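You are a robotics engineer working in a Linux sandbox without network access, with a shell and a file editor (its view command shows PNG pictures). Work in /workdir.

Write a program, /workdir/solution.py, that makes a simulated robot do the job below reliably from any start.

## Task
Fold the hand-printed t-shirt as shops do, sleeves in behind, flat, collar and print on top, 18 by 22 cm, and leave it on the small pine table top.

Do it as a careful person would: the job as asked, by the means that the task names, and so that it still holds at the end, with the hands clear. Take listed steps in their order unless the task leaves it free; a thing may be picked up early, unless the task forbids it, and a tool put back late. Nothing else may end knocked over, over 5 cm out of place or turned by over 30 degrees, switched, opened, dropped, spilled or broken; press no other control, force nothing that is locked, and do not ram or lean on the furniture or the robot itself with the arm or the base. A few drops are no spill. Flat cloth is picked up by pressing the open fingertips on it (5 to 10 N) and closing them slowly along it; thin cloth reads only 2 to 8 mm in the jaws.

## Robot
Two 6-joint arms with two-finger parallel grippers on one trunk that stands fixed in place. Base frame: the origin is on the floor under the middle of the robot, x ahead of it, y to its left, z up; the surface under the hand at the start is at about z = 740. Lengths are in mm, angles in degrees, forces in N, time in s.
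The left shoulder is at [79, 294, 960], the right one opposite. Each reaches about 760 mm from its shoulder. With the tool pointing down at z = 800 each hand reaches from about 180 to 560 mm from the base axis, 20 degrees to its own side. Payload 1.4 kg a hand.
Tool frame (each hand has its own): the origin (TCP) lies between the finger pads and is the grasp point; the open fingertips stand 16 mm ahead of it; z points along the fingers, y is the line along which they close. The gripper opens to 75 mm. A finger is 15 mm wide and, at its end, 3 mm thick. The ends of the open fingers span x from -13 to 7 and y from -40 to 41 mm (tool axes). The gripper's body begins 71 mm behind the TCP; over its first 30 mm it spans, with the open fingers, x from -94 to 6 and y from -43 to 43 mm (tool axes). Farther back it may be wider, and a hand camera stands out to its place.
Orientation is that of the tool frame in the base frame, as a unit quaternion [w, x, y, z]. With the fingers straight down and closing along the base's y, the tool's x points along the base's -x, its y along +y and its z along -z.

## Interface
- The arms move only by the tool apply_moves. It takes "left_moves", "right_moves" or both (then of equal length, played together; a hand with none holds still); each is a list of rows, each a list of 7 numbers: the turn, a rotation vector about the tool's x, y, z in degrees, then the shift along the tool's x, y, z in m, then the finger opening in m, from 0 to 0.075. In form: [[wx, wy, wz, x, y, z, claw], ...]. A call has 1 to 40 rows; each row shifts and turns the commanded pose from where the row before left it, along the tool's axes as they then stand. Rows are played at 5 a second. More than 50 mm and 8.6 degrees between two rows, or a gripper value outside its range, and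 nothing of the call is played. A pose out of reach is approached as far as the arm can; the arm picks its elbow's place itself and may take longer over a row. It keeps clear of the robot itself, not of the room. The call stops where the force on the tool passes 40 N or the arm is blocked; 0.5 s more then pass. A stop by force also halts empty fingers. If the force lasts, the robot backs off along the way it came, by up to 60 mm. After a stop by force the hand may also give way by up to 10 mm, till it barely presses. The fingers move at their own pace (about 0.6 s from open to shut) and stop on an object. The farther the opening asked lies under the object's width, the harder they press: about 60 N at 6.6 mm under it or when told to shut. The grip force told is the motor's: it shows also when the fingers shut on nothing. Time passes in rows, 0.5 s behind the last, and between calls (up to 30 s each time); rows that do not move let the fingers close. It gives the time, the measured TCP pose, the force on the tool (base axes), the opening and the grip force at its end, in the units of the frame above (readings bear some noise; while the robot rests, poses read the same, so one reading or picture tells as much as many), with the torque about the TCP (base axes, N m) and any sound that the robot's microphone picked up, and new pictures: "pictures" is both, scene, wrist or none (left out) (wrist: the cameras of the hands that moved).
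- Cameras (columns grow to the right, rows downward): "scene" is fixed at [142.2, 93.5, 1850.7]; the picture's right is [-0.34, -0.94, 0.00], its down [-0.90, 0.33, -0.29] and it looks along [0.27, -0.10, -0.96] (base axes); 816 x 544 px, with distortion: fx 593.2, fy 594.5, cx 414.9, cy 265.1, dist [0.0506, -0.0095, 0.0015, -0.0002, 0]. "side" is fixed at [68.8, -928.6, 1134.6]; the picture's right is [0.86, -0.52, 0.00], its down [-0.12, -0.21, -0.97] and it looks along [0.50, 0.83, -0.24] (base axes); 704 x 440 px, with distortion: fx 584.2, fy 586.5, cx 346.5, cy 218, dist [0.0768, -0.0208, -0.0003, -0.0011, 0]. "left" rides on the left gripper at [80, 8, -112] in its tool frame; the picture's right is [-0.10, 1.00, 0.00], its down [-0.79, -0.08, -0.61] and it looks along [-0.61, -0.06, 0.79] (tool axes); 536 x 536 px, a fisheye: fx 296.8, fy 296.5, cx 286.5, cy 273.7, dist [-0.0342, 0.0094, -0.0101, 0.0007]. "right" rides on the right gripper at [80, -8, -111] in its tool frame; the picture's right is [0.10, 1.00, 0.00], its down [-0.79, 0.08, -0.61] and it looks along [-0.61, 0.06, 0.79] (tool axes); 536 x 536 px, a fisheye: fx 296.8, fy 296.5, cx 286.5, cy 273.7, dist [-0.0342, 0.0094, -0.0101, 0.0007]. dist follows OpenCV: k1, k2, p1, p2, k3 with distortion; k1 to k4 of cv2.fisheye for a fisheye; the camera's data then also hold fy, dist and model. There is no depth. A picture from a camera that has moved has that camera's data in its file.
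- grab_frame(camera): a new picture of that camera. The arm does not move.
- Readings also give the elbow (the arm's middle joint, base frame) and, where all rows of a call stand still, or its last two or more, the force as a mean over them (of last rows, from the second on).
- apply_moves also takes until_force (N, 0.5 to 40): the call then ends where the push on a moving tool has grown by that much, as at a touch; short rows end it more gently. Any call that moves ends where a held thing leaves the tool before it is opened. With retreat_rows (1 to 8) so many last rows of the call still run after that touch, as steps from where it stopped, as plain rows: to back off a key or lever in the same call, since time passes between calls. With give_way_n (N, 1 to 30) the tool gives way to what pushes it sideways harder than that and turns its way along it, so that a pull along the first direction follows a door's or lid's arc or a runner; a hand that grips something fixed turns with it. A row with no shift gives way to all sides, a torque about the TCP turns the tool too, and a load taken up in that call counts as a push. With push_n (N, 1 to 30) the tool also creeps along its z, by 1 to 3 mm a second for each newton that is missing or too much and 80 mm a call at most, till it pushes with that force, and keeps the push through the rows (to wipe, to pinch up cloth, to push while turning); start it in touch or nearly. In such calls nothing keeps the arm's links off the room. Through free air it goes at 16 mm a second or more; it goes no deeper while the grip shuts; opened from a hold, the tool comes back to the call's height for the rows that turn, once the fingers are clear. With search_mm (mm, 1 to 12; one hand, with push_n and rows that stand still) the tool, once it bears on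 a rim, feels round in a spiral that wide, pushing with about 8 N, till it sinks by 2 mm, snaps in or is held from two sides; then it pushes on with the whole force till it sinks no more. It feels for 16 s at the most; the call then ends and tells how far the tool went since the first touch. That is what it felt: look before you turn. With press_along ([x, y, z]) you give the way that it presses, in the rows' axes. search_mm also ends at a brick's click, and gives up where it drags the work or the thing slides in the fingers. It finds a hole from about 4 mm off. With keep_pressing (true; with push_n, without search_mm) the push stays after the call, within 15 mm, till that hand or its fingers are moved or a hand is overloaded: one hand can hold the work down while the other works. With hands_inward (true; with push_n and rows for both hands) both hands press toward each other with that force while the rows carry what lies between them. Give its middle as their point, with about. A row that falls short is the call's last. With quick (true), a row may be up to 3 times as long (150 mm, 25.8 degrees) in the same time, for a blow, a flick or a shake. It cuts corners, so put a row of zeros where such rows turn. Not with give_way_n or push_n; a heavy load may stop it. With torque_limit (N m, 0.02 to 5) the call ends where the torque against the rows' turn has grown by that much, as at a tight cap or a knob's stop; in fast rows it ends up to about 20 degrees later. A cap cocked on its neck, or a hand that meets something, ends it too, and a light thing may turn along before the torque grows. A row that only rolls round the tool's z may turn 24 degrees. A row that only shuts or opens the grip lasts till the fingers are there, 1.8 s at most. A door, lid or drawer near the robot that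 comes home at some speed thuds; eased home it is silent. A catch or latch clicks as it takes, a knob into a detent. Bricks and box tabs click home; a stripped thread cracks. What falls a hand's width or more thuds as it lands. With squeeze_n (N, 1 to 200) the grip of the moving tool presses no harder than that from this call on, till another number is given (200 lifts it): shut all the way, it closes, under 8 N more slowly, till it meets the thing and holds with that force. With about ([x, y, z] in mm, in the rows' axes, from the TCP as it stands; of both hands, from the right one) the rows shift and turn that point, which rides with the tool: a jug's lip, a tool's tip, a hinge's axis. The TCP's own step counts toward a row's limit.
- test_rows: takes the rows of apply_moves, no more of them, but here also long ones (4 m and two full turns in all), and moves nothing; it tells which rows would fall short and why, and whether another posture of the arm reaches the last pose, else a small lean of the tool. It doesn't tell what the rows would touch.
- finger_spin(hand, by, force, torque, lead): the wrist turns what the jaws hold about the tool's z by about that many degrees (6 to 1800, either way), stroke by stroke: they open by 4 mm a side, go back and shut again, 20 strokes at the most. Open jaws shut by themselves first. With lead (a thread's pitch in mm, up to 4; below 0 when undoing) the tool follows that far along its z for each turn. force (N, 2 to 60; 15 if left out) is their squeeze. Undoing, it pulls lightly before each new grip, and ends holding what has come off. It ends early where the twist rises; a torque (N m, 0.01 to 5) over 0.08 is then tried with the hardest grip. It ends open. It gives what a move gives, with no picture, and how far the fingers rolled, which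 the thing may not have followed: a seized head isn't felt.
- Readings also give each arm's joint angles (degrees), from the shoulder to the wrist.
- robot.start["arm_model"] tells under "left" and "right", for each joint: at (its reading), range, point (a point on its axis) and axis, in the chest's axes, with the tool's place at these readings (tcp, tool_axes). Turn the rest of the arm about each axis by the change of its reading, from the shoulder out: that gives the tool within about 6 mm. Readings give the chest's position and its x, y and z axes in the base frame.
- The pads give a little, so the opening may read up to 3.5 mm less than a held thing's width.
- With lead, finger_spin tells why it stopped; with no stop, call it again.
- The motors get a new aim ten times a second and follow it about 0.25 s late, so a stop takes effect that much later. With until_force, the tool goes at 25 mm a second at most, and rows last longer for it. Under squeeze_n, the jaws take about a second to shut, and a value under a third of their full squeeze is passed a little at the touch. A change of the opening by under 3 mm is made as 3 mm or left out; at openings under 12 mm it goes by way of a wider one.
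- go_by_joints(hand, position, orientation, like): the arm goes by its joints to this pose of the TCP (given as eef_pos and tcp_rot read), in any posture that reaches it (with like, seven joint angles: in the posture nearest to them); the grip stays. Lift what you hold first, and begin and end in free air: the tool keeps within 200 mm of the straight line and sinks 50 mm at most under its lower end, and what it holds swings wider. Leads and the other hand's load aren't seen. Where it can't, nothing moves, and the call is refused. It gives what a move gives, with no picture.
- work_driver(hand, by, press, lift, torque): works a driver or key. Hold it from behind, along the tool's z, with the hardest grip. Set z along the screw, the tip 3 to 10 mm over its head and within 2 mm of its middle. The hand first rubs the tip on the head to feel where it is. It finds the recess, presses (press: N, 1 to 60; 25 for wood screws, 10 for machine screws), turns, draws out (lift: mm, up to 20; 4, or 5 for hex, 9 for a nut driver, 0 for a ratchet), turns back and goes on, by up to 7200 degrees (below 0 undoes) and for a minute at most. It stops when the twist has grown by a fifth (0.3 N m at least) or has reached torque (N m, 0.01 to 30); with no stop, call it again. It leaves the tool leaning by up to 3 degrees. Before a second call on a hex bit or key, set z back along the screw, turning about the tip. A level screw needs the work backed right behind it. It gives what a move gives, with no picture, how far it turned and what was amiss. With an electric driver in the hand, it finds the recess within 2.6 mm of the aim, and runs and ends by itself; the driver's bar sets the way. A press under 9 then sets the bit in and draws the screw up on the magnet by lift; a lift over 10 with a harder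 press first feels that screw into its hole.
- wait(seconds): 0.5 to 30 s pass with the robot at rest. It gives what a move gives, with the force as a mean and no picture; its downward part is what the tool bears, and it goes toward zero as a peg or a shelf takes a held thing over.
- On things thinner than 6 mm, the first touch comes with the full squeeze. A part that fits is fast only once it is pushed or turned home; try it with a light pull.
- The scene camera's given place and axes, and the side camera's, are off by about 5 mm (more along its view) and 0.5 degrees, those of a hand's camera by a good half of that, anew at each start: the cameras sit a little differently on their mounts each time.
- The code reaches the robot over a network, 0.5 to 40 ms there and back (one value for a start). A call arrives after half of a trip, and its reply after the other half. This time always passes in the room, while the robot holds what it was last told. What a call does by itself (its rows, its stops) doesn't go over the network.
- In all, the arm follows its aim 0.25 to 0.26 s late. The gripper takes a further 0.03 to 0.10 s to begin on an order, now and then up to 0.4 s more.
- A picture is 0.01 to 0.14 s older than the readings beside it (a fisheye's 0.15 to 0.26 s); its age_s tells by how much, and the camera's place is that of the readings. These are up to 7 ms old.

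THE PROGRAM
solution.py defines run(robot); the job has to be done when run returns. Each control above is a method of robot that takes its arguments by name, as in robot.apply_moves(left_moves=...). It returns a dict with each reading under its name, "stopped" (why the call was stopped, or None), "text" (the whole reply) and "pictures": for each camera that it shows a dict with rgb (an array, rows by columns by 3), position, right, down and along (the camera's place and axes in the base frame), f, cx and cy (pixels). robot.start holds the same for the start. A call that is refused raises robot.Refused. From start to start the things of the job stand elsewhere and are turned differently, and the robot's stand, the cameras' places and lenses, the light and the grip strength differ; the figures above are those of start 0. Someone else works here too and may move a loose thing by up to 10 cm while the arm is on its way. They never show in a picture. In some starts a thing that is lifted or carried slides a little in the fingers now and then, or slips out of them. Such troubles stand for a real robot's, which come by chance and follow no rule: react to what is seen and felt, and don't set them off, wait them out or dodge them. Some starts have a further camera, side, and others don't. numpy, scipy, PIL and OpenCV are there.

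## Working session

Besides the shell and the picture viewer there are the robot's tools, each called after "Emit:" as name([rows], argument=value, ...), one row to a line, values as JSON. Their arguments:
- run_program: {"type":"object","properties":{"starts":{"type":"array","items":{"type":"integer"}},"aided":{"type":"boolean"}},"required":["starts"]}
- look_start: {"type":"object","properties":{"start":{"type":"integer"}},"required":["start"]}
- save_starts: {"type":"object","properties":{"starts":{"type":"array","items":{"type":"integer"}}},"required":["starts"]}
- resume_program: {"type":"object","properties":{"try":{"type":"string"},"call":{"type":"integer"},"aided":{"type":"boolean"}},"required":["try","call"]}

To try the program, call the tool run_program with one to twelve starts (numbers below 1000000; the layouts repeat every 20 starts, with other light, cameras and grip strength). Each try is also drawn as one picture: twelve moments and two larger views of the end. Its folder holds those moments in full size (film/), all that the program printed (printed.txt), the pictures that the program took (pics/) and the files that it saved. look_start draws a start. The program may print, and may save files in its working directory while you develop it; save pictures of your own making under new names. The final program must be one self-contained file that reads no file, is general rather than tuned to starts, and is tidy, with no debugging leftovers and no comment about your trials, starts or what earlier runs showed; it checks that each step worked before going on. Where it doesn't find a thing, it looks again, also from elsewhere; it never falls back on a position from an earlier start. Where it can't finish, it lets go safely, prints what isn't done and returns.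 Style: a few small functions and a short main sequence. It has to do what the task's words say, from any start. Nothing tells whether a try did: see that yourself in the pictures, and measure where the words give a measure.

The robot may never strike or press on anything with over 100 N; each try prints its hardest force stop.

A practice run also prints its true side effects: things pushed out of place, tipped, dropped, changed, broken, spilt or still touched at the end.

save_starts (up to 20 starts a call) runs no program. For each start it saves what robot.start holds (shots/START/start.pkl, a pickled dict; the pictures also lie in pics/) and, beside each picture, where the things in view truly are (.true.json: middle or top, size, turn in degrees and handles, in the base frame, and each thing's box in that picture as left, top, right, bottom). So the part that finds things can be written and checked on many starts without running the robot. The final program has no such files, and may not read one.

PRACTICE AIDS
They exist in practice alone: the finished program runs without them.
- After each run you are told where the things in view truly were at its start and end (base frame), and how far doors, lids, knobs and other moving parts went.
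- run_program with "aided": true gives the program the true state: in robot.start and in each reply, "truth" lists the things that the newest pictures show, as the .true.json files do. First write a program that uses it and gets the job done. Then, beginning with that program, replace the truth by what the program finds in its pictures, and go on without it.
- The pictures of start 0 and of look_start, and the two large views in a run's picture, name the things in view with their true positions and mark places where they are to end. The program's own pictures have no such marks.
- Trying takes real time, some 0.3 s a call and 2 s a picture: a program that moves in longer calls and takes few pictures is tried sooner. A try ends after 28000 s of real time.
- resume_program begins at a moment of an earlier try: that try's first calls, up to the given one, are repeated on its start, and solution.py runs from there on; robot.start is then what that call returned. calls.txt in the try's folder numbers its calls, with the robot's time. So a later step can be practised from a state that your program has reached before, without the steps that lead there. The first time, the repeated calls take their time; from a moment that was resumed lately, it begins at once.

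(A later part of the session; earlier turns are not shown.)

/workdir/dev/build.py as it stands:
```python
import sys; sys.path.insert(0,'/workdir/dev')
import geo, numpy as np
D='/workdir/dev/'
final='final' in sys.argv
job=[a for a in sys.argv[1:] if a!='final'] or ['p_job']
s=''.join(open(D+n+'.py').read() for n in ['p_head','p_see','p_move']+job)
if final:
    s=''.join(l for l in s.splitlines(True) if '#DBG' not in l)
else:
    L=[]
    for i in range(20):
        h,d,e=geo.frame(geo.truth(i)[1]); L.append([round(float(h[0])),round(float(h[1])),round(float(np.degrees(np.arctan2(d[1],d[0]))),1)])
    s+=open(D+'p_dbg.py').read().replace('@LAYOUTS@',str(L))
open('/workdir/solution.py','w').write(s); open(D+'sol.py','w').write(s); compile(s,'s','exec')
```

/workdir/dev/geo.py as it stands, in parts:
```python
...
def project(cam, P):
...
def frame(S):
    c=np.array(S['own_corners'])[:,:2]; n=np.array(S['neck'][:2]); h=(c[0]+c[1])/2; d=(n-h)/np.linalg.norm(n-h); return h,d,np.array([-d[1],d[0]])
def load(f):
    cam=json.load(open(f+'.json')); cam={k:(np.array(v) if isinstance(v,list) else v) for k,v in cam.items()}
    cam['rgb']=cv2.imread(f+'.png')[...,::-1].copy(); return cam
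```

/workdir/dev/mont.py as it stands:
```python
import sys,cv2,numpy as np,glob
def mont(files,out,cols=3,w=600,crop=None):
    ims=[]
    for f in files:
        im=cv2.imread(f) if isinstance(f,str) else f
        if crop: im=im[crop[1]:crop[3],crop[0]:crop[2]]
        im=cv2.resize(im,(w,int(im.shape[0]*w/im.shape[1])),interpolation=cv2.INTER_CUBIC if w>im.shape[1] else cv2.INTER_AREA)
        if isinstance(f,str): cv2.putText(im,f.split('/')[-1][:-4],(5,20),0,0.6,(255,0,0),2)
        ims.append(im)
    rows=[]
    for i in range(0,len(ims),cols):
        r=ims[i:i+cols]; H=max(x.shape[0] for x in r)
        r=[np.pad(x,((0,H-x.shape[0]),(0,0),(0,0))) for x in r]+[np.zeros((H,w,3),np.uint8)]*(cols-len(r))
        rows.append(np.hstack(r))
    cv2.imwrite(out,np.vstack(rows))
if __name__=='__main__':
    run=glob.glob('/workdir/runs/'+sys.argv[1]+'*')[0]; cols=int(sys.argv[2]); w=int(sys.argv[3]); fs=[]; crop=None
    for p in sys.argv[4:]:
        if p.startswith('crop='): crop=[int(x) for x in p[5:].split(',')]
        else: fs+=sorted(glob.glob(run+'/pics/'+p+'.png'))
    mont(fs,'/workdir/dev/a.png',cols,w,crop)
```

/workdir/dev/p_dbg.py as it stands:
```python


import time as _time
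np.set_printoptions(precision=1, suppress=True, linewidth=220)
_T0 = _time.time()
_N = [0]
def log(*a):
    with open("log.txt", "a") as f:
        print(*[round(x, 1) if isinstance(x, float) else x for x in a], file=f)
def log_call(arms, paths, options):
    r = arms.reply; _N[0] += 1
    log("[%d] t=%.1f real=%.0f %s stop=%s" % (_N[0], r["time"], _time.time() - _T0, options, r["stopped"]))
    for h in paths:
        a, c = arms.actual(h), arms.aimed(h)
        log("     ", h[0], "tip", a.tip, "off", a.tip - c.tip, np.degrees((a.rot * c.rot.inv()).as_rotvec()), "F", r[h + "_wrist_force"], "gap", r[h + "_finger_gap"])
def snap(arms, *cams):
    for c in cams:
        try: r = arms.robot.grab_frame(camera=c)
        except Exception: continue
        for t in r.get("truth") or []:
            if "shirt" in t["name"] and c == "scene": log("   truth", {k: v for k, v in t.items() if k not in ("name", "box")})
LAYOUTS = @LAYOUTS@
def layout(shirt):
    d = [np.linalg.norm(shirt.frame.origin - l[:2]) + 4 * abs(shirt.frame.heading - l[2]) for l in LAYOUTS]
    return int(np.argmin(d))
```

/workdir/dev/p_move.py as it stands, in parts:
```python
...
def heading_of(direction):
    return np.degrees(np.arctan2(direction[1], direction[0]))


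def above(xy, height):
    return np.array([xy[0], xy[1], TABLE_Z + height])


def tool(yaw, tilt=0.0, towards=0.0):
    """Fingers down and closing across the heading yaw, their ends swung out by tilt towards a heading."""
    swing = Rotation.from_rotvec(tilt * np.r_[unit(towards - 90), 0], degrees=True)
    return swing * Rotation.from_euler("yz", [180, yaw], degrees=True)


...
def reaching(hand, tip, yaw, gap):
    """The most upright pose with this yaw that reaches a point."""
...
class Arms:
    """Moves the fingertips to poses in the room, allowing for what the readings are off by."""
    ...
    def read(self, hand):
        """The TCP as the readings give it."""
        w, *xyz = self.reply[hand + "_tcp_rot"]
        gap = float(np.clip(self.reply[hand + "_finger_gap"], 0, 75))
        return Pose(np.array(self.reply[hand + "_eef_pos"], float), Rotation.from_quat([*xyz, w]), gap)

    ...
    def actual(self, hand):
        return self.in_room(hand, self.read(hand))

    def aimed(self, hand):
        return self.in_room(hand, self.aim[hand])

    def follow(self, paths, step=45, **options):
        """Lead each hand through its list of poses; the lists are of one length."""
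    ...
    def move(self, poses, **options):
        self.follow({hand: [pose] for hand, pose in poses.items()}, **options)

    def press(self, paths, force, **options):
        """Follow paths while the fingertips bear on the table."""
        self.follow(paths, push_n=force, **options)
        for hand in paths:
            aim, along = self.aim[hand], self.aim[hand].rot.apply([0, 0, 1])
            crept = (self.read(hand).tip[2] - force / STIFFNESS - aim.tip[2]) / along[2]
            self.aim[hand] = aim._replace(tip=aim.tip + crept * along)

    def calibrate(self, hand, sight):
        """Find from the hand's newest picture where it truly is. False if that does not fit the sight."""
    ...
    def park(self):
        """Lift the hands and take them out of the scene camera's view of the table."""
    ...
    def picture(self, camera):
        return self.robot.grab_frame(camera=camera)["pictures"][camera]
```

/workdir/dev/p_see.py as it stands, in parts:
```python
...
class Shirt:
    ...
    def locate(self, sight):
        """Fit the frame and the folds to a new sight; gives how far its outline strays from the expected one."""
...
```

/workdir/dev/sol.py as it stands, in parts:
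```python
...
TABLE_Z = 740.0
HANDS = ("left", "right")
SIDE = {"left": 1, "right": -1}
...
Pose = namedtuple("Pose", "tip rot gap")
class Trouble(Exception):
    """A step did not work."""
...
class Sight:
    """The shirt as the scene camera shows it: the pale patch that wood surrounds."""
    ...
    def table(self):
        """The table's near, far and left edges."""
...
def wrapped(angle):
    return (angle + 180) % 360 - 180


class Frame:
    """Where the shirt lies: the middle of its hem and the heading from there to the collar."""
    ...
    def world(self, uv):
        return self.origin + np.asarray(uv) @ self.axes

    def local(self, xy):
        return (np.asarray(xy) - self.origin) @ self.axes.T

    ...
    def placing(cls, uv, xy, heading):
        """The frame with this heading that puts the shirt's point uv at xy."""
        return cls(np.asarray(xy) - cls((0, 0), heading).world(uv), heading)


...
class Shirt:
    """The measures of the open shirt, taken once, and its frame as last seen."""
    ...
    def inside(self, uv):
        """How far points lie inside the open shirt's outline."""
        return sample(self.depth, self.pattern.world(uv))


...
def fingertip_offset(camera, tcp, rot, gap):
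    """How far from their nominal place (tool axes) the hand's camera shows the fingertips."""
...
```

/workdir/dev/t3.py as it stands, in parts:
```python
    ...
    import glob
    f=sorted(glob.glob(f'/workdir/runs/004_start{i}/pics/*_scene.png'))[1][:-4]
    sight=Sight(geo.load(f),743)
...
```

```bash
cd /workdir; cat > dev/p_slide.py <<'E'


# ---------------------------------------------------------------- handling the cloth

def look(arms, shirt):
    """Take the hands aside and see how the shirt lies now."""
    arms.park()
    stray = shirt.locate(Sight(arms.picture("scene"), TABLE_Z + 3))
    log("look", shirt.frame.origin, shirt.frame.heading, {k: round(v, 1) for k, v in shirt.folds.items()}, "stray", stray)  #DBG
    return stray


def on_the_way(shirt, goal, share):
    """The shirt's frame part of the way to a goal."""
    middle, start = [shirt.length / 2, 0], shirt.frame
    return Frame.placing(middle, start.world(middle) + share * (goal.world(middle) - start.world(middle)),
                         start.heading + share * wrapped(goal.heading - start.heading))


def sliding_spots(shirt, goal):
    """Two places, in reach all the way, from which the hands pull more of the cloth than they push."""
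    cloth = np.argwhere(np.ones((25, 29))) * 20.0 - [0, 280]
    cloth = cloth[shirt.inside(cloth) > 0]
    spots = cloth[shirt.inside(cloth) > 25]
    frames = [on_the_way(shirt, goal, share) for share in np.linspace(0, 1, 7)]
    tracks = np.array([frame.world(spots) for frame in frames])
    motion = frames[3].local(frames[4].world(cloth)) - cloth
    motion /= np.linalg.norm(motion, axis=1).max() + 1e-6
    apart = cloth - spots[:, None]
    burden = np.maximum((apart * motion).sum(axis=2), 0) + 0.5 * np.linalg.norm(apart, axis=2)
    usable = {}
    for hand in HANDS:
        out = np.linalg.norm(tracks - SHOULDER[hand], axis=2)
        usable[hand] = np.nonzero((out.min(axis=0) > 230) & (out.max(axis=0) < 600)
                                  & (tracks[..., 0].min(axis=0) > 255))[0]
    best, choice = np.inf, None
    for left in usable["left"]:
        for right in usable["right"]:
            between = tracks[:, left] - tracks[:, right]
            cost = np.mean(np.minimum(burden[left], burden[right]) ** 2)
            if cost < best and np.linalg.norm(between[0]) > 260 and between[:, 1].min() > 110:
                best, choice = cost, {"left": spots[left], "right": spots[right]}
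    return choice


def slide(arms, shirt, goal):
    """Press two shut hands on the shirt and slide it towards a frame, as far as they reach."""
    for _ in range(4):
        spots = sliding_spots(shirt, goal)
        if spots:
            break
        goal = on_the_way(shirt, goal, 0.7)
    else:
        raise Trouble("the shirt is out of reach")
    turn = wrapped(goal.heading - shirt.frame.heading)
    log("slide", spots, goal.origin, goal.heading)  #DBG

    def poses(hand, shares, height):
        return [reaching(hand, above(on_the_way(shirt, goal, share).world(spots[hand]), height),
                         turn * (share - 0.5) - 25 * SIDE[hand], 0) for share in shares]

    arms.follow({hand: poses(hand, [0], 120) for hand in HANDS}, pictures="wrist")
    for hand in HANDS:
        arms.calibrate(hand, shirt.sight)
    arms.follow({hand: poses(hand, [0], 14) for hand in HANDS}, step=30)
    arms.press({hand: [arms.aimed(hand)] * 7 for hand in HANDS}, SLIDE_FORCE)
    depth = {hand: arms.aimed(hand).tip[2] - TABLE_Z for hand in HANDS}
    travel = max(np.linalg.norm(goal.world(spot) - shirt.frame.world(spot)) for spot in spots.values())
    shares = np.linspace(0, 1, 3 + int(travel / 16))[1:]
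    arms.press({hand: poses(hand, shares, depth[hand]) for hand in HANDS}, SLIDE_FORCE)
    arms.press({hand: [made_up(arms, hand, goal.world(spots[hand]))] * 2 for hand in HANDS}, SLIDE_FORCE)
    arms.move({hand: arms.actual(hand)._replace(tip=above(arms.actual(hand).tip, 50),
                                                rot=arms.aimed(hand).rot) for hand in HANDS}, step=20)
    shirt.frame = goal


def made_up(arms, hand, xy):
    """The hand's aim, shifted by what the fingertips now miss a place by."""
    aim = arms.aimed(hand)
    return aim._replace(tip=aim.tip + np.r_[xy - arms.actual(hand).tip[:2], 0])
E
cat > dev/x1.py <<'E'

SLIDE_FORCE = 4
def pinch(arms, shirt, grips, force=7):
    """grips: hand -> (centre xy, yaw, opening, shift while closing)"""
    def poses(height): return {h: Pose(above(g[0], height), tool(g[1]), g[2]) for h, g in grips.items()}
    arms.move(poses(110), pictures="wrist")
    for h in grips: arms.calibrate(h, shirt.sight)
    arms.move(poses(30), step=30)
    arms.move(poses(24), pictures="wrist")
    for h in grips: arms.calibrate(h, shirt.sight)
    low = {h: made_up(arms, h, g[0]) for h, g in grips.items()}
    arms.move({h: p._replace(tip=above(p.tip, 10), rot=tool(grips[h][1])) for h, p in low.items()})
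    arms.press({h: [arms.aimed(h)] * 6 for h in grips}, force, pictures="wrist")
    for h in grips:
        arms.calibrate(h, shirt.sight); log("   miss", h, arms.actual(h).tip - above(grips[h][0], 0))
    arms.press({h: [arms.aimed(h)._replace(tip=arms.aimed(h).tip + np.r_[g[3], 0] * s, gap=g[2] * (1 - s)) for s in (0.3, 0.6, 1, 1)] for h, g in grips.items()}, force, pictures="wrist")

def run(robot):
    arms = Arms(robot)
    for h in HANDS:
        t = arms.read(h); o = fingertip_offset(robot.start["pictures"][h], t.tip, t.rot, t.gap)
        if o is not None: arms.offsets[h].append(o)
    arms.park()
    sight = Sight(arms.picture("scene"), TABLE_Z + 3); shirt = Shirt(sight); near, far, left = sight.table()
    k = layout(shirt); log("layout", k, near, far, left)
    c = min(max(470, near + 245), far - 290)
    slide(arms, shirt, Frame.placing([230, 0], [c, -45], -90))
    look(arms, shirt)
    # hem grip: mode, opening ; sleeve opening; lift
    mode, op, sop, lift = {0: ("across", 30, 30, .8), 1: ("across", 40, 40, .8), 3: ("along", 30, 50, .8), 4: ("along", 45, 40, .8),
                           5: ("diag", 35, 35, .8), 6: ("across", 22, 22, .8), 7: ("along", 60, 60, .8), 10: ("diag", 50, 50, .8)}[k]
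    F = shirt.frame; side = -1; H = F.heading; half = shirt.half
    if mode == "across": hc, hy, hs = np.array([18, half - 5 - op / 2]), H, np.array([0, -op / 2])
    if mode == "along": hc, hy, hs = np.array([8 + op / 2, half - 9]), H + 90, np.array([op / 2, 0])
    if mode == "diag": d = np.array([1, -1]) / 2 ** .5; hc, hy, hs = np.array([0, half]) + d * (14 + op / 2), H + 45, d * op / 2
    d = -np.array([.246, .969]); sc, sy, ss = shirt.cuff + [2, 0] + d * (12 + sop / 2), H + 180 - 14 * -side * -1, d * sop / 2
    sy = heading_of(F.world(d * [1, side]) - F.origin) + 90; sy = (sy) % 180
    m = np.array([1, side])
    grips = {"left": (F.world(hc * m), hy, op, (hs * m) @ F.axes), "right": (F.world(sc * m), sy, sop, (ss * m) @ F.axes)}
    log("grips", mode, grips)
    pinch(arms, shirt, grips)
    held = {"left": hc + hs, "right": sc + ss}
    def arc(h, s):
        u, v = held[h]; r = v - 90
        return reaching(h, above(F.world([u, side * (90 + r * np.cos(np.pi * s))]), lift * r * np.sin(np.pi * s) + 16 * s ** .5), grips[h][1], 0)
    arms.follow({h: [arc(h, s) for s in np.linspace(0, .5, 8)[1:]] for h in HANDS}, pictures="wrist"); snap(arms, "side")
    arms.follow({h: [arc(h, s) for s in np.linspace(.5, 1, 8)[1:]] for h in HANDS}, pictures="both"); snap(arms, "side")
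    arms.move({h: arms.aimed(h)._replace(gap=25) for h in HANDS}, pictures="wrist")
    on = np.r_[-side * F.axes[1], 0]
    arms.move({h: arms.aimed(h)._replace(tip=arms.aimed(h).tip + 45 * on) for h in HANDS}, step=12)
    arms.move({h: arms.aimed(h)._replace(tip=arms.aimed(h).tip + [0, 0, 60]) for h in HANDS}, pictures="wrist")
    shirt.folds[side] = 90
    look(arms, shirt); snap(arms, "side", "scene")
E
python3 dev/build.py p_slide x1; cat > dev/t4.py <<'E'
import sys; sys.path.insert(0,'/workdir/dev')
from sol import *
import geo, glob, time
for f in sorted(glob.glob('/workdir/runs/005_*/pics/003_scene.png')):
    s=Sight(geo.load(f[:-4]),743); sh=Shirt(s); near,far,left=s.table(); c=min(max(470,near+245),far-290)
    t=time.time(); g=Frame.placing([230,0],[c,-45],-90); sp=sliding_spots(sh,g); t=time.time()-t
    o=sh.frame.origin.copy(); t2=time.time(); st=sh.locate(s)
    print(f.split('/')[3],layout(sh),round(c),sp,'%.1f'%t,st,sh.frame.origin-o,'%.1f'%(time.time()-t2))
E
python3 dev/t4.py
```

```text
005_start1 1 470 {'left': array([ 60., 100.]), 'right': array([300., -20.])} 0.3 1.3739744870604451 [0.1 0.3] 0.0
005_start10 10 470 {'left': array([200.,  40.]), 'right': array([ 340., -180.])} 0.3 1.8723340984589065 [0.2 0.2] 0.0
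005_start11 11 470 {'left': array([200.,  40.]), 'right': array([ 340., -180.])} 0.3 1.6761563788559506 [-0.  -0.1] 0.1
005_start12 6 470 {'left': array([180.,  40.]), 'right': array([ 320., -180.])} 0.3 1.429220675153986 [-0.1 -0.1] 0.0
005_start13 13 470 {'left': array([200.,  40.]), 'right': array([ 340., -180.])} 0.2 1.3124204381281952 [-0.   0.3] 0.0
005_start16 16 470 {'left': array([200.,  40.]), 'right': array([ 340., -180.])} 0.3 1.2982085915265957 [0.  0.2] 0.0
005_start19 19 452 {'left': array([60., 60.]), 'right': array([320.,   0.])} 0.3 1.450024393477769 [-0.  -0.2] 0.0
005_start2 2 512 {'left': array([ 80., 100.]), 'right': array([300., -40.])} 0.0 1.1981990181248292 [0.1 0.2] 0.0
005_start3 3 470 {'left': array([ 80., 120.]), 'right': array([300., -20.])} 0.3 1.386621127247264 [0.1 0.2] 0.0
005_start7 7 470 {'left': array([ 40., 100.]), 'right': array([280., -20.])} 0.3 2.3477652943298506 [0.2 0.3] 0.0
005_start8 8 502 {'left': array([ 80., 100.]), 'right': array([300., -40.])} 0.1 1.2574682378613755 [ 0.1 -0.2] 0.0
005_start9 9 442 {'left': array([ 40., 120.]), 'right': array([260., -20.])} 0.4 1.2821181080074269 [ 0.2 -0.2] 0.0
```

Emit:
run_program(starts=[0,1,3,4,5,6,7,10], aided=true)

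```text
start 0: the program ran to its end; ended at 48 s after 33 calls; force stops 0; side effects: none; picture: runs/006_start0/film.png
truly, at the start (base frame, mm): small pine table top top [520.0, -39.0, 740.0], turned -90.0 degrees; hand-printed t-shirt middle [479.0, -14.0, 742.0], its own corners (two of the hem, then the upper outer ends) [[226.0, -145.0, 742.0], [274.0, 184.0, 742.0], [629.0, 219.0, 743.0], [556.0, -280.0, 743.0]], the middle of its top edge [680.0, -43.0, 742.0], 100% lying open; red boat layer middle [345.0, -549.0, 791.0], turned -90.0 degrees
truly, at the end (base frame, mm): small pine table top top [520.0, -39.0, 740.0], turned -90.0 degrees; hand-printed t-shirt middle [492.0, -22.0, 747.0], its own corners (two of the hem, then the upper outer ends) [[415.0, 164.0, 758.0], [624.0, 178.0, 742.0], [686.0, 52.0, 741.0], [315.0, -198.0, 742.0]], the middle of its top edge [567.0, -181.0, 742.0], 73% lying open; red boat layer middle [345.0, -549.0, 791.0], turned -90.0 degrees; green dune layer middle [389.0, -549.0, 791.0], turned -90.0 degrees; yellow sky layer middle [429.0, -549.0, 791.0], turned -90.0 degrees; blue wave layer middle [471.0, -549.0, 791.0], turned -90.0 degrees; layer stand middle [450.0, -549.0, 751.0], turned -90.0 degrees; white window layer middle [511.0, -549.0, 791.0], turned -90.0 degrees; tunnel card plinth middle [425.0, -739.0, 750.0], turned -90.0 degrees; purple cliff layer middle [555.0, -549.0, 791.0], turned -90.0 degrees

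start 1: the program ran to its end; ended at 54 s after 33 calls; force stops 0; side effects: none; picture: runs/006_start1/film.png
truly, at the start (base frame, mm): small pine table top top [470.0, -139.0, 740.0], turned -90.0 degrees; hand-printed t-shirt middle [438.0, -157.0, 742.0], its own corners (two of the hem, then the upper outer ends) [[210.0, -327.0, 742.0], [204.0, 6.0, 742.0], [549.0, 97.0, 742.0], [557.0, -407.0, 742.0]], the middle of its top edge [641.0, -153.0, 742.0], 100% lying open
truly, at the end (base frame, mm): small pine table top top [470.0, -139.0, 740.0], turned -90.0 degrees; hand-printed t-shirt middle [498.0, -42.0, 748.0], its own corners (two of the hem, then the upper outer ends) [[394.0, 167.0, 757.0], [598.0, 185.0, 742.0], [695.0, -42.0, 741.0], [525.0, -154.0, 756.0]], the middle of its top edge [512.0, -234.0, 742.0], 67% lying open; red boat layer middle [295.0, -650.0, 791.0], turned -90.0 degrees; green dune layer middle [338.0, -649.0, 791.0], turned -90.0 degrees; yellow sky layer middle [379.0, -650.0, 791.0], turned -90.0 degrees; blue wave layer middle [421.0, -650.0, 791.0], turned -90.0 degrees; layer stand middle [400.0, -650.0, 751.0], turned -90.0 degrees; white window layer middle [461.0, -649.0, 791.0], turned -90.0 degrees; purple cliff layer middle [505.0, -649.0, 791.0], turned -90.0 degrees; tunnel card plinth middle [375.0, -839.0, 750.0], turned -90.0 degrees

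start 3: the program ran to its end; ended at 52 s after 33 calls; force stops 0; side effects: none; picture: runs/006_start3/film.png
truly, at the start (base frame, mm): small pine table top top [470.0, -39.0, 740.0], turned -90.0 degrees; hand-printed t-shirt middle [440.0, -80.0, 742.0], its own corners (two of the hem, then the upper outer ends) [[228.0, -271.0, 742.0], [192.0, 60.0, 742.0], [526.0, 183.0, 743.0], [582.0, -318.0, 743.0]], the middle of its top edge [642.0, -58.0, 742.0], 100% lying open
truly, at the end (base frame, mm): small pine table top top [470.0, -39.0, 740.0], turned -90.0 degrees; hand-printed t-shirt middle [523.0, -28.0, 749.0], its own corners (two of the hem, then the upper outer ends) [[483.0, 154.0, 753.0], [641.0, 182.0, 742.0], [689.0, 11.0, 741.0], [563.0, -129.0, 770.0]], the middle of its top edge [545.0, -210.0, 742.0], 61% lying open; red boat layer middle [295.0, -549.0, 791.0], turned -90.0 degrees; green dune layer middle [339.0, -549.0, 791.0], turned -90.0 degrees; yellow sky layer middle [379.0, -549.0, 791.0], turned -90.0 degrees; blue wave layer middle [421.0, -549.0, 791.0], turned -90.0 degrees; layer stand middle [400.0, -549.0, 751.0], turned -90.0 degrees; white window layer middle [461.0, -549.0, 791.0], turned -90.0 degrees; purple cliff layer middle [505.0, -549.0, 791.0], turned -90.0 degrees; tunnel card plinth middle [375.0, -739.0, 750.0], turned -90.0 degrees

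start 4: the program ran to its end; ended at 49 s after 33 calls; force stops 0; side effects: none; picture: runs/006_start4/film.png
truly, at the start (base frame, mm): small pine table top top [520.0, -89.0, 740.0], turned -90.0 degrees; hand-printed t-shirt middle [511.0, -146.0, 742.0], its own corners (two of the hem, then the upper outer ends) [[304.0, -342.0, 742.0], [259.0, -12.0, 742.0], [591.0, 119.0, 743.0], [658.0, -381.0, 742.0]], the middle of its top edge [712.0, -119.0, 742.0], 100% lying open
truly, at the end (base frame, mm): small pine table top top [520.0, -89.0, 740.0], turned -90.0 degrees; hand-printed t-shirt middle [479.0, -67.0, 749.0], its own corners (two of the hem, then the upper outer ends) [[237.0, -50.0, 742.0], [477.0, 182.0, 742.0], [722.0, -98.0, 742.0], [509.0, -95.0, 766.0]], the middle of its top edge [486.0, -221.0, 742.0], 72% lying open; red boat layer middle [345.0, -600.0, 791.0], turned -90.0 degrees; green dune layer middle [388.0, -599.0, 791.0], turned -90.0 degrees; yellow sky layer middle [429.0, -600.0, 791.0], turned -90.0 degrees; blue wave layer middle [471.0, -600.0, 791.0], turned -90.0 degrees; layer stand middle [450.0, -600.0, 751.0], turned -90.0 degrees; white window layer middle [511.0, -599.0, 791.0], turned -90.0 degrees; purple cliff layer middle [555.0, -599.0, 791.0], turned -90.0 degrees; tunnel card plinth middle [425.0, -789.0, 750.0], turned -90.0 degrees

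start 5: the program ran to its end; ended at 50 s after 33 calls; force stops 0; side effects: none; picture: runs/006_start5/film.png
truly, at the start (base frame, mm): small pine table top top [470.0, -39.0, 740.0], turned -90.0 degrees; hand-printed t-shirt middle [474.0, -1.0, 742.0], its own corners (two of the hem, then the upper outer ends) [[281.0, -211.0, 742.0], [213.0, 115.0, 742.0], [534.0, 269.0, 743.0], [638.0, -224.0, 743.0]], the middle of its top edge [673.0, 41.0, 742.0], 100% lying open
truly, at the end (base frame, mm): small pine table top top [470.0, -39.0, 740.0], turned -90.0 degrees; hand-printed t-shirt middle [434.0, -44.0, 747.0], its own corners (two of the hem, then the upper outer ends) [[242.0, -111.0, 742.0], [374.0, 183.0, 742.0], [697.0, -14.0, 742.0], [229.0, -153.0, 741.0]], the middle of its top edge [491.0, -182.0, 742.0], 73% lying open; red boat layer middle [295.0, -549.0, 791.0], turned -90.0 degrees; green dune layer middle [339.0, -549.0, 791.0], turned -90.0 degrees; yellow sky layer middle [379.0, -549.0, 791.0], turned -90.0 degrees; blue wave layer middle [421.0, -549.0, 791.0], turned -90.0 degrees; layer stand middle [400.0, -549.0, 751.0], turned -90.0 degrees; white window layer middle [461.0, -549.0, 791.0], turned -90.0 degrees; tunnel card plinth middle [375.0, -739.0, 750.0], turned -90.0 degrees; purple cliff layer middle [505.0, -549.0, 791.0], turned -90.0 degrees

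start 6: the program ran to its end; ended at 48 s after 33 calls; force stops 0; side effects: none; picture: runs/006_start6/film.png
truly, at the start (base frame, mm): small pine table top top [520.0, -39.0, 740.0], turned -90.0 degrees; hand-printed t-shirt middle [518.0, -67.0, 742.0], its own corners (two of the hem, then the upper outer ends) [[262.0, -192.0, 742.0], [318.0, 136.0, 742.0], [674.0, 162.0, 743.0], [588.0, -335.0, 743.0]], the middle of its top edge [718.0, -102.0, 742.0], 100% lying open
truly, at the end (base frame, mm): small pine table top top [520.0, -39.0, 740.0], turned -90.0 degrees; hand-printed t-shirt middle [456.0, -46.0, 746.0], its own corners (two of the hem, then the upper outer ends) [[233.0, -14.0, 742.0], [477.0, 211.0, 742.0], [723.0, -72.0, 742.0], [234.0, -135.0, 742.0]], the middle of its top edge [489.0, -199.0, 742.0], 83% lying open; red boat layer middle [345.0, -550.0, 791.0], turned -90.0 degrees; green dune layer middle [388.0, -549.0, 791.0], turned -90.0 degrees; yellow sky layer middle [429.0, -550.0, 791.0], turned -90.0 degrees; blue wave layer middle [471.0, -550.0, 791.0], turned -90.0 degrees; layer stand middle [450.0, -550.0, 751.0], turned -90.0 degrees; white window layer middle [511.0, -549.0, 791.0], turned -90.0 degrees; tunnel card plinth middle [425.0, -739.0, 750.0], turned -90.0 degrees; purple cliff layer middle [555.0, -549.0, 791.0], turned -90.0 degrees

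start 7: the program ran to its end; ended at 48 s after 33 calls; force stops 0; side effects: none; picture: runs/006_start7/film.png
truly, at the start (base frame, mm): small pine table top top [470.0, -139.0, 740.0], turned -90.0 degrees; hand-printed t-shirt middle [484.0, -85.0, 742.0], its own corners (two of the hem, then the upper outer ends) [[259.0, -259.0, 742.0], [247.0, 73.0, 742.0], [590.0, 171.0, 743.0], [608.0, -333.0, 743.0]], the middle of its top edge [687.0, -78.0, 742.0], 100% lying open
truly, at the end (base frame, mm): small pine table top top [470.0, -139.0, 740.0], turned -90.0 degrees; hand-printed t-shirt middle [522.0, -23.0, 749.0], its own corners (two of the hem, then the upper outer ends) [[463.0, 125.0, 757.0], [616.0, 193.0, 742.0], [690.0, 25.0, 741.0], [545.0, -148.0, 760.0]], the middle of its top edge [553.0, -199.0, 742.0], 57% lying open; red boat layer middle [295.0, -650.0, 791.0], turned -90.0 degrees; green dune layer middle [338.0, -649.0, 791.0], turned -90.0 degrees; yellow sky layer middle [379.0, -650.0, 791.0], turned -90.0 degrees; blue wave layer middle [421.0, -650.0, 791.0], turned -90.0 degrees; layer stand middle [400.0, -650.0, 751.0], turned -90.0 degrees; white window layer middle [461.0, -649.0, 791.0], turned -90.0 degrees; purple cliff layer middle [505.0, -649.0, 791.0], turned -90.0 degrees; tunnel card plinth middle [375.0, -839.0, 750.0], turned -90.0 degrees
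truly, parts that move: door lever turns from 0 (shut) to 40 (open) degrees: -0 at the start, -0 to -0 on the way, -0 at the end

start 10: the program ran to its end; ended at 49 s after 33 calls; force stops 0; side effects: none; picture: runs/006_start10/film.png
truly, at the start (base frame, mm): small pine table top top [470.0, -89.0, 740.0], turned -90.0 degrees; hand-printed t-shirt middle [493.0, -71.0, 742.0], its own corners (two of the hem, then the upper outer ends) [[270.0, -248.0, 742.0], [254.0, 85.0, 742.0], [596.0, 187.0, 743.0], [620.0, -317.0, 743.0]], the middle of its top edge [696.0, -61.0, 742.0], 100% lying open
truly, at the end (base frame, mm): small pine table top top [470.0, -89.0, 740.0], turned -90.0 degrees; hand-printed t-shirt middle [453.0, -60.0, 747.0], its own corners (two of the hem, then the upper outer ends) [[245.0, -97.0, 742.0], [419.0, 186.0, 742.0], [719.0, -44.0, 742.0], [245.0, -160.0, 745.0]], the middle of its top edge [504.0, -201.0, 742.0], 77% lying open; red boat layer middle [295.0, -600.0, 791.0], turned -90.0 degrees; green dune layer middle [338.0, -599.0, 791.0], turned -90.0 degrees; yellow sky layer middle [379.0, -600.0, 791.0], turned -90.0 degrees; blue wave layer middle [421.0, -600.0, 791.0], turned -90.0 degrees; layer stand middle [400.0, -600.0, 751.0], turned -90.0 degrees; white window layer middle [461.0, -599.0, 791.0], turned -90.0 degrees; purple cliff layer middle [505.0, -599.0, 791.0], turned -90.0 degrees; tunnel card plinth middle [375.0, -789.0, 750.0], turned -90.0 degrees
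```

```bash
cd /workdir; cat > dev/ends.py <<'E'
import sys,glob,cv2,numpy as np
sys.path.insert(0,'/workdir/dev')
import geo
from mont import mont
# usage: ends.py RUN index[,index..] cols width [x0,x1,y0,y1] : rectified scene pictures (robot at the bottom)
run=sys.argv[1]; idx=[int(x) for x in sys.argv[2].split(',')]; cols=int(sys.argv[3]); w=int(sys.argv[4])
x0,x1,y0,y1=[int(x) for x in sys.argv[5].split(',')] if len(sys.argv)>5 else (150,800,-380,300)
ims=[]
for d in sorted(glob.glob('/workdir/runs/'+run+'*'),key=lambda s:(s.split('/')[-1][:3],int(s.split('start')[-1]))):
    fs=sorted(glob.glob(d+'/pics/*_scene.png'))
    for i in idx:
        if not -len(fs)<=i<len(fs): ims.append(np.zeros((100,100,3),np.uint8)); continue
        cam=geo.load(fs[i][:-4]); k=w/(y1-y0)
        X,Y=np.meshgrid(np.linspace(x1,x0,int((x1-x0)*k)),np.linspace(y1,y0,w),indexing='ij')
        p=geo.project(cam,np.dstack([X,Y,np.full(X.shape,746.)])).astype(np.float32)
        im=cv2.remap(cam['rgb'][...,::-1].copy(),p[...,0],p[...,1],cv2.INTER_CUBIC)
        g=cv2.GaussianBlur(im,(0,0),6*k+2); im=cv2.addWeighted(im,2.0,g,-1.1,0)
        cv2.putText(im,d.split('/')[-1].replace('start','s')+' '+fs[i].split('/')[-1][:3],(5,18),0,0.55,(255,0,0),2); ims.append(im)
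mont(ims,'/workdir/dev/a.png',cols,w)
E
python3 dev/ends.py 006 2,-1 4 420; cat runs/006_start1/log.txt | cut -c1-200
```

```text
[1] t=1.3 real=1 {} stop=None
      l tip [315.5 115.4 935.4] off [0. 0. 0.] [0. 0. 0.] F [0.3, 0.7, 0.2] gap 75.0
      r tip [ 289.2 -177.3 1009.6] off [ 0.1 -0.1  0.1] [-0.   0.  -0.1] F [0.6, -0.1, -0.1] gap 75.0
layout 1 188.0 787.0 260.0
slide {'left': array([ 60., 100.]), 'right': array([300., -20.])} [470. 185.] -90
[2] t=10.0 real=16 {'pictures': 'wrist'} stop=None
      l tip [277.  -45.7 862.9] off [2.4 0.5 2.9] [-0.5 -0.3  0.1] F [-1.8, 1.8, -0.4] gap 0.0
      r tip [ 515.2 -165.9  864. ] off [-0.5 -1.9  4. ] [ 0.1 -0.5 -0.6] F [-4.6, -1.3, -0.9] gap 0.0
calibrate left [15.6 15.7  0.2  3.6 -3.1  0.4] 426 None
calibrate right [ 5.5 11.8 -4.6  0.1 -0.7 -3.3] 334 None
[3] t=11.5 real=18 {} stop=None
      l tip [278.9 -46.5 759.3] off [ 4.2 -0.3  5.3] [-0.3 -0.7  0.1] F [-1.0, 2.3, -0.1] gap 0.0
      r tip [ 517.9 -162.1  760. ] off [2.2 1.9 6. ] [-0.  -0.5 -0.1] F [1.7, 0.7, 0.5] gap 0.0
[4] t=13.4 real=30 {'push_n': 4} stop=None
      l tip [278.1 -46.7 747.4] off [ 3.5 -0.5 -6.6] [-0.4 -0.6  0.1] F [0.6, 1.3, 4.3] gap 0.0
      r tip [ 517.4 -162.5  739.3] off [  1.7   1.5 -14.7] [-0.1 -0.4 -0.1] F [-0.3, 0.0, -0.2] gap 0.0
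[5] t=18.6 real=85 {'push_n': 4} stop=None
      l tip [568.9 122.1 742.4] off [-1.1 -2.9  0.7] [-0.2 -0.3  0. ] F [1.8, -1.6, 5.0] gap 0.0
      r tip [ 464.  -120.9  737.1] off [14.  -5.9  3.6] [-0.9 -2.2 -0.1] F [3.1, -0.8, 5.9] gap 0.0
[6] t=19.5 real=93 {'push_n': 4} stop=None
      l tip [570.1 123.  742.3] off [-1.8 -4.2  5.7] [-0.3 -0.4 -0.3] F [-0.1, -0.5, 4.5] gap 0.0
      r tip [ 453.2 -112.2  737.3] off [17.2 -3.1  6.2] [-0.3 -3.  -0.2] F [3.0, -1.0, 6.8] gap 0.0
[7] t=20.8 real=103 {} stop=None
      l tip [563.2 125.5 770.8] off [ -6.9   2.6 -19.2] [ 0.3  0.8 -0.1] F [-0.3, -0.7, -1.3] gap 0.0
      r tip [ 449.5 -115.4  773.9] off [ -3.6  -3.2 -16.1] [-1.2  0.8 -0.3] F [-1.6, -0.1, -0.9] gap 0.0
[8] t=21.8 real=104 {} stop=None
      l tip [566.2 123.9 832.5] off [ -3.9   0.9 -17.5] [ 0.1  0.5 -0.3] F [3.3, -0.3, 0.1] gap 0.0
      r tip [ 450.3 -114.9  835.5] off [ -2.8  -2.8 -14.5] [-1.1  0.7 -0.2] F [-0.9, 0.2, -0.8] gap 0.0
look [437.3 184. ] -77.9 {} stray 47.5
grips across {'left': (array([303.8, 137.1]), np.float64(-77.94792956114874), 40, array([19.6,  4.2])), 'right': (array([ 284.2, -184.7]), np.float64(116.29681291188791), 40, array([17.9,  8.9]))}
[9] t=30.8 real=117 {'pictures': 'wrist'} stop=None
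      l tip [303.4 138.8 850.6] off [-0.4  1.8  0.6] [ 0.1 -0.1  0.8] F [-1.0, 1.2, -0.1] gap 40.0
      r tip [ 281.2 -186.5  850.7] off [-3.  -1.8  0.7] [ 0.   0.2 -0.5] F [-1.1, -1.3, 0.2] gap 40.0
calibrate left [12.7 24.7  2.2  3.3 -2.5  1.9] 269 [-0.1  0.7 -0. ]
calibrate right [ 4.1 11.3 -5.1  0.1 -0.6 -3.9] 262 [-2.8 -0.7 -0. ]
[10] t=32.2 real=118 {} stop=None
      l tip [307.8 135.7 773.3] off [ 4.1 -1.4  3.3] [-0.7 -0.5  0.4] F [0.1, 0.1, 1.1] gap 40.0
      r tip [ 285.4 -182.9  772. ] off [1.2 1.8 2. ] [ 0.3 -0.3 -0.4] F [-0.4, 0.0, 1.6] gap 40.0
[11] t=32.9 real=121 {'pictures': 'wrist'} stop=None
      l tip [307.  136.  767.2] off [ 3.2 -1.1  3.2] [-0.6 -0.4  0.4] F [0.7, 0.1, 0.1] gap 40.0
      r tip [ 284.6 -183.5  765.8] off [0.5 1.2 1.8] [ 0.2 -0.1 -0.3] F [-0.6, -0.8, 0.3] gap 40.0
calibrate left [13.6 19.6  2.   3.1 -2.6  0.5] 219 [-0.5  0.9  0. ]
calibrate right [ 5.5 12.  -5.2  0.4 -0.9 -2.6] 170 [-2.6 -0.8 -0. ]
[12] t=33.8 real=122 {} stop=None
      l tip [302.4 135.8 752.3] off [ 1.9 -2.3  2.3] [-0.4 -0.3 -0.3] F [-0.9, 0.6, 0.9] gap 40.0
      r tip [ 285.2 -184.4  752. ] off [1.5 1.4 2. ] [ 0.3 -0.3  0.2] F [0.0, 0.0, 0.1] gap 40.0
[13] t=35.5 real=134 {'push_n': 7, 'pictures': 'wrist'} stop=None
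      l tip [303.6 135.3 742.4] off [ 3.1 -2.8 -7.6] [-0.5 -0.6  0.2] F [-1.0, -0.6, 6.9] gap 39.8
      r tip [ 285.  -184.2  736.2] off [  1.3   1.6 -13.8] [ 0.2 -0.4  0.2] F [-0.2, -0.5, 5.4] gap 40.0
calibrate left [13.  18.5  2.7  3.1 -2.5  0.5] 165 [0.8 2.7 0. ]
   miss left [-0.7 -2.6  3.2]
calibrate right [ 6.  11.8 -4.6  0.6 -1.  -2.6] 149 [-2.9 -0.7  0. ]
   miss right [ 1.3  0.3 -3.2]
[14] t=37.1 real=151 {'push_n': 7, 'pictures': 'wrist'} stop=None
      l tip [317.2 138.1 742.6] off [-1.5 -2.3  9.4] [-0.2 -0.2  0. ] F [-2.7, -0.4, 7.7] gap 3.2
      r tip [ 301.9 -179.1  736.6] off [ 0.2 -1.8  9.8] [-0.9 -0.2  0. ] F [-1.8, 0.0, 7.5] gap 3.2
[15] t=39.0 real=174 {'pictures': 'wrist'} stop=None
      l tip [353.  147.8 775.3] off [-0.1  0.2 -0.4] [-0.2 -0.3  0.1] F [-1.1, 0.0, 0.9] gap 3.2
      r tip [ 416.2 -150.2  850.4] off [-0.7  1.1  5.2] [-0.2 -0.5  0.1] F [-2.1, -0.7, -0.4] gap 3.2
[16] t=41.0 real=198 {'pictures': 'both'} stop=None
      l tip [383.  152.8 757. ] off [ 0.2 -1.2  1. ] [-0.2 -0.3  0.1] F [-1.4, 0.6, 0.2] gap 3.2
      r tip [ 528.5 -125.5  763.4] off [-3.1  1.3  7.4] [-0.4  0.2  0.2] F [-1.2, 0.4, 0.6] gap 3.2
[17] t=46.6 real=228 {'pictures': 'wrist'} stop=None
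      l tip [384.1 152.3 757.6] off [ 1.3 -1.6  1.6] [-0.  -0.3  0.1] F [-0.2, 0.2, 1.6] gap 25.2
      r tip [ 530.5 -124.8  763.6] off [-1.2  2.   7.6] [-0.1 -0.3  0. ] F [-1.1, 0.0, -0.2] gap 25.2
[18] t=48.2 real=235 {} stop=None
      l tip [426.7 161.1 757.5] off [-0.1 -2.2  1.5] [-0.2 -0.5  0.1] F [-1.6, 0.7, 1.6] gap 25.2
      r tip [ 573.6 -115.8  765.7] off [-2.   1.6  9.7] [ 0.  -0.9  0. ] F [1.2, 1.0, 0.5] gap 25.2
[19] t=48.9 real=240 {'pictures': 'wrist'} stop=None
      l tip [421.9 164.  776.7] off [ -4.9   0.7 -39.3] [0.7 1.  0.3] F [0.4, -0.6, -0.7] gap 25.2
      r tip [ 571.2 -117.   781.5] off [ -4.5   0.4 -34.5] [ 0.  -0.7  0. ] F [-1.6, 0.0, 1.0] gap 25.2
[20] t=49.6 real=242 {} stop=None
      l tip [425.7 162.2 813.6] off [ -1.1  -1.1 -36.4] [0.4 0.4 0.1] F [0.5, -0.7, -0.7] gap 25.2
      r tip [ 568.9 -117.7  800.5] off [ -6.7  -0.3 -49.5] [ 0.1 -0.8  0. ] F [-0.4, -0.7, 0.7] gap 25.2
look [423.6 195.6] -77.9 {-1: np.float64(74.9)} stray 36.2
   truth {'centre': [498.0, -42.0, 748.0], 'corners': [[342.0, 150.0, 749.0], [446.0, -261.0, 743.0], [671.0, -87.0, 741.0], [598.0, 185.0, 742.0]], 'top_z': 784.0, 'own_corners': [[394.0, 167.0, 757.
```

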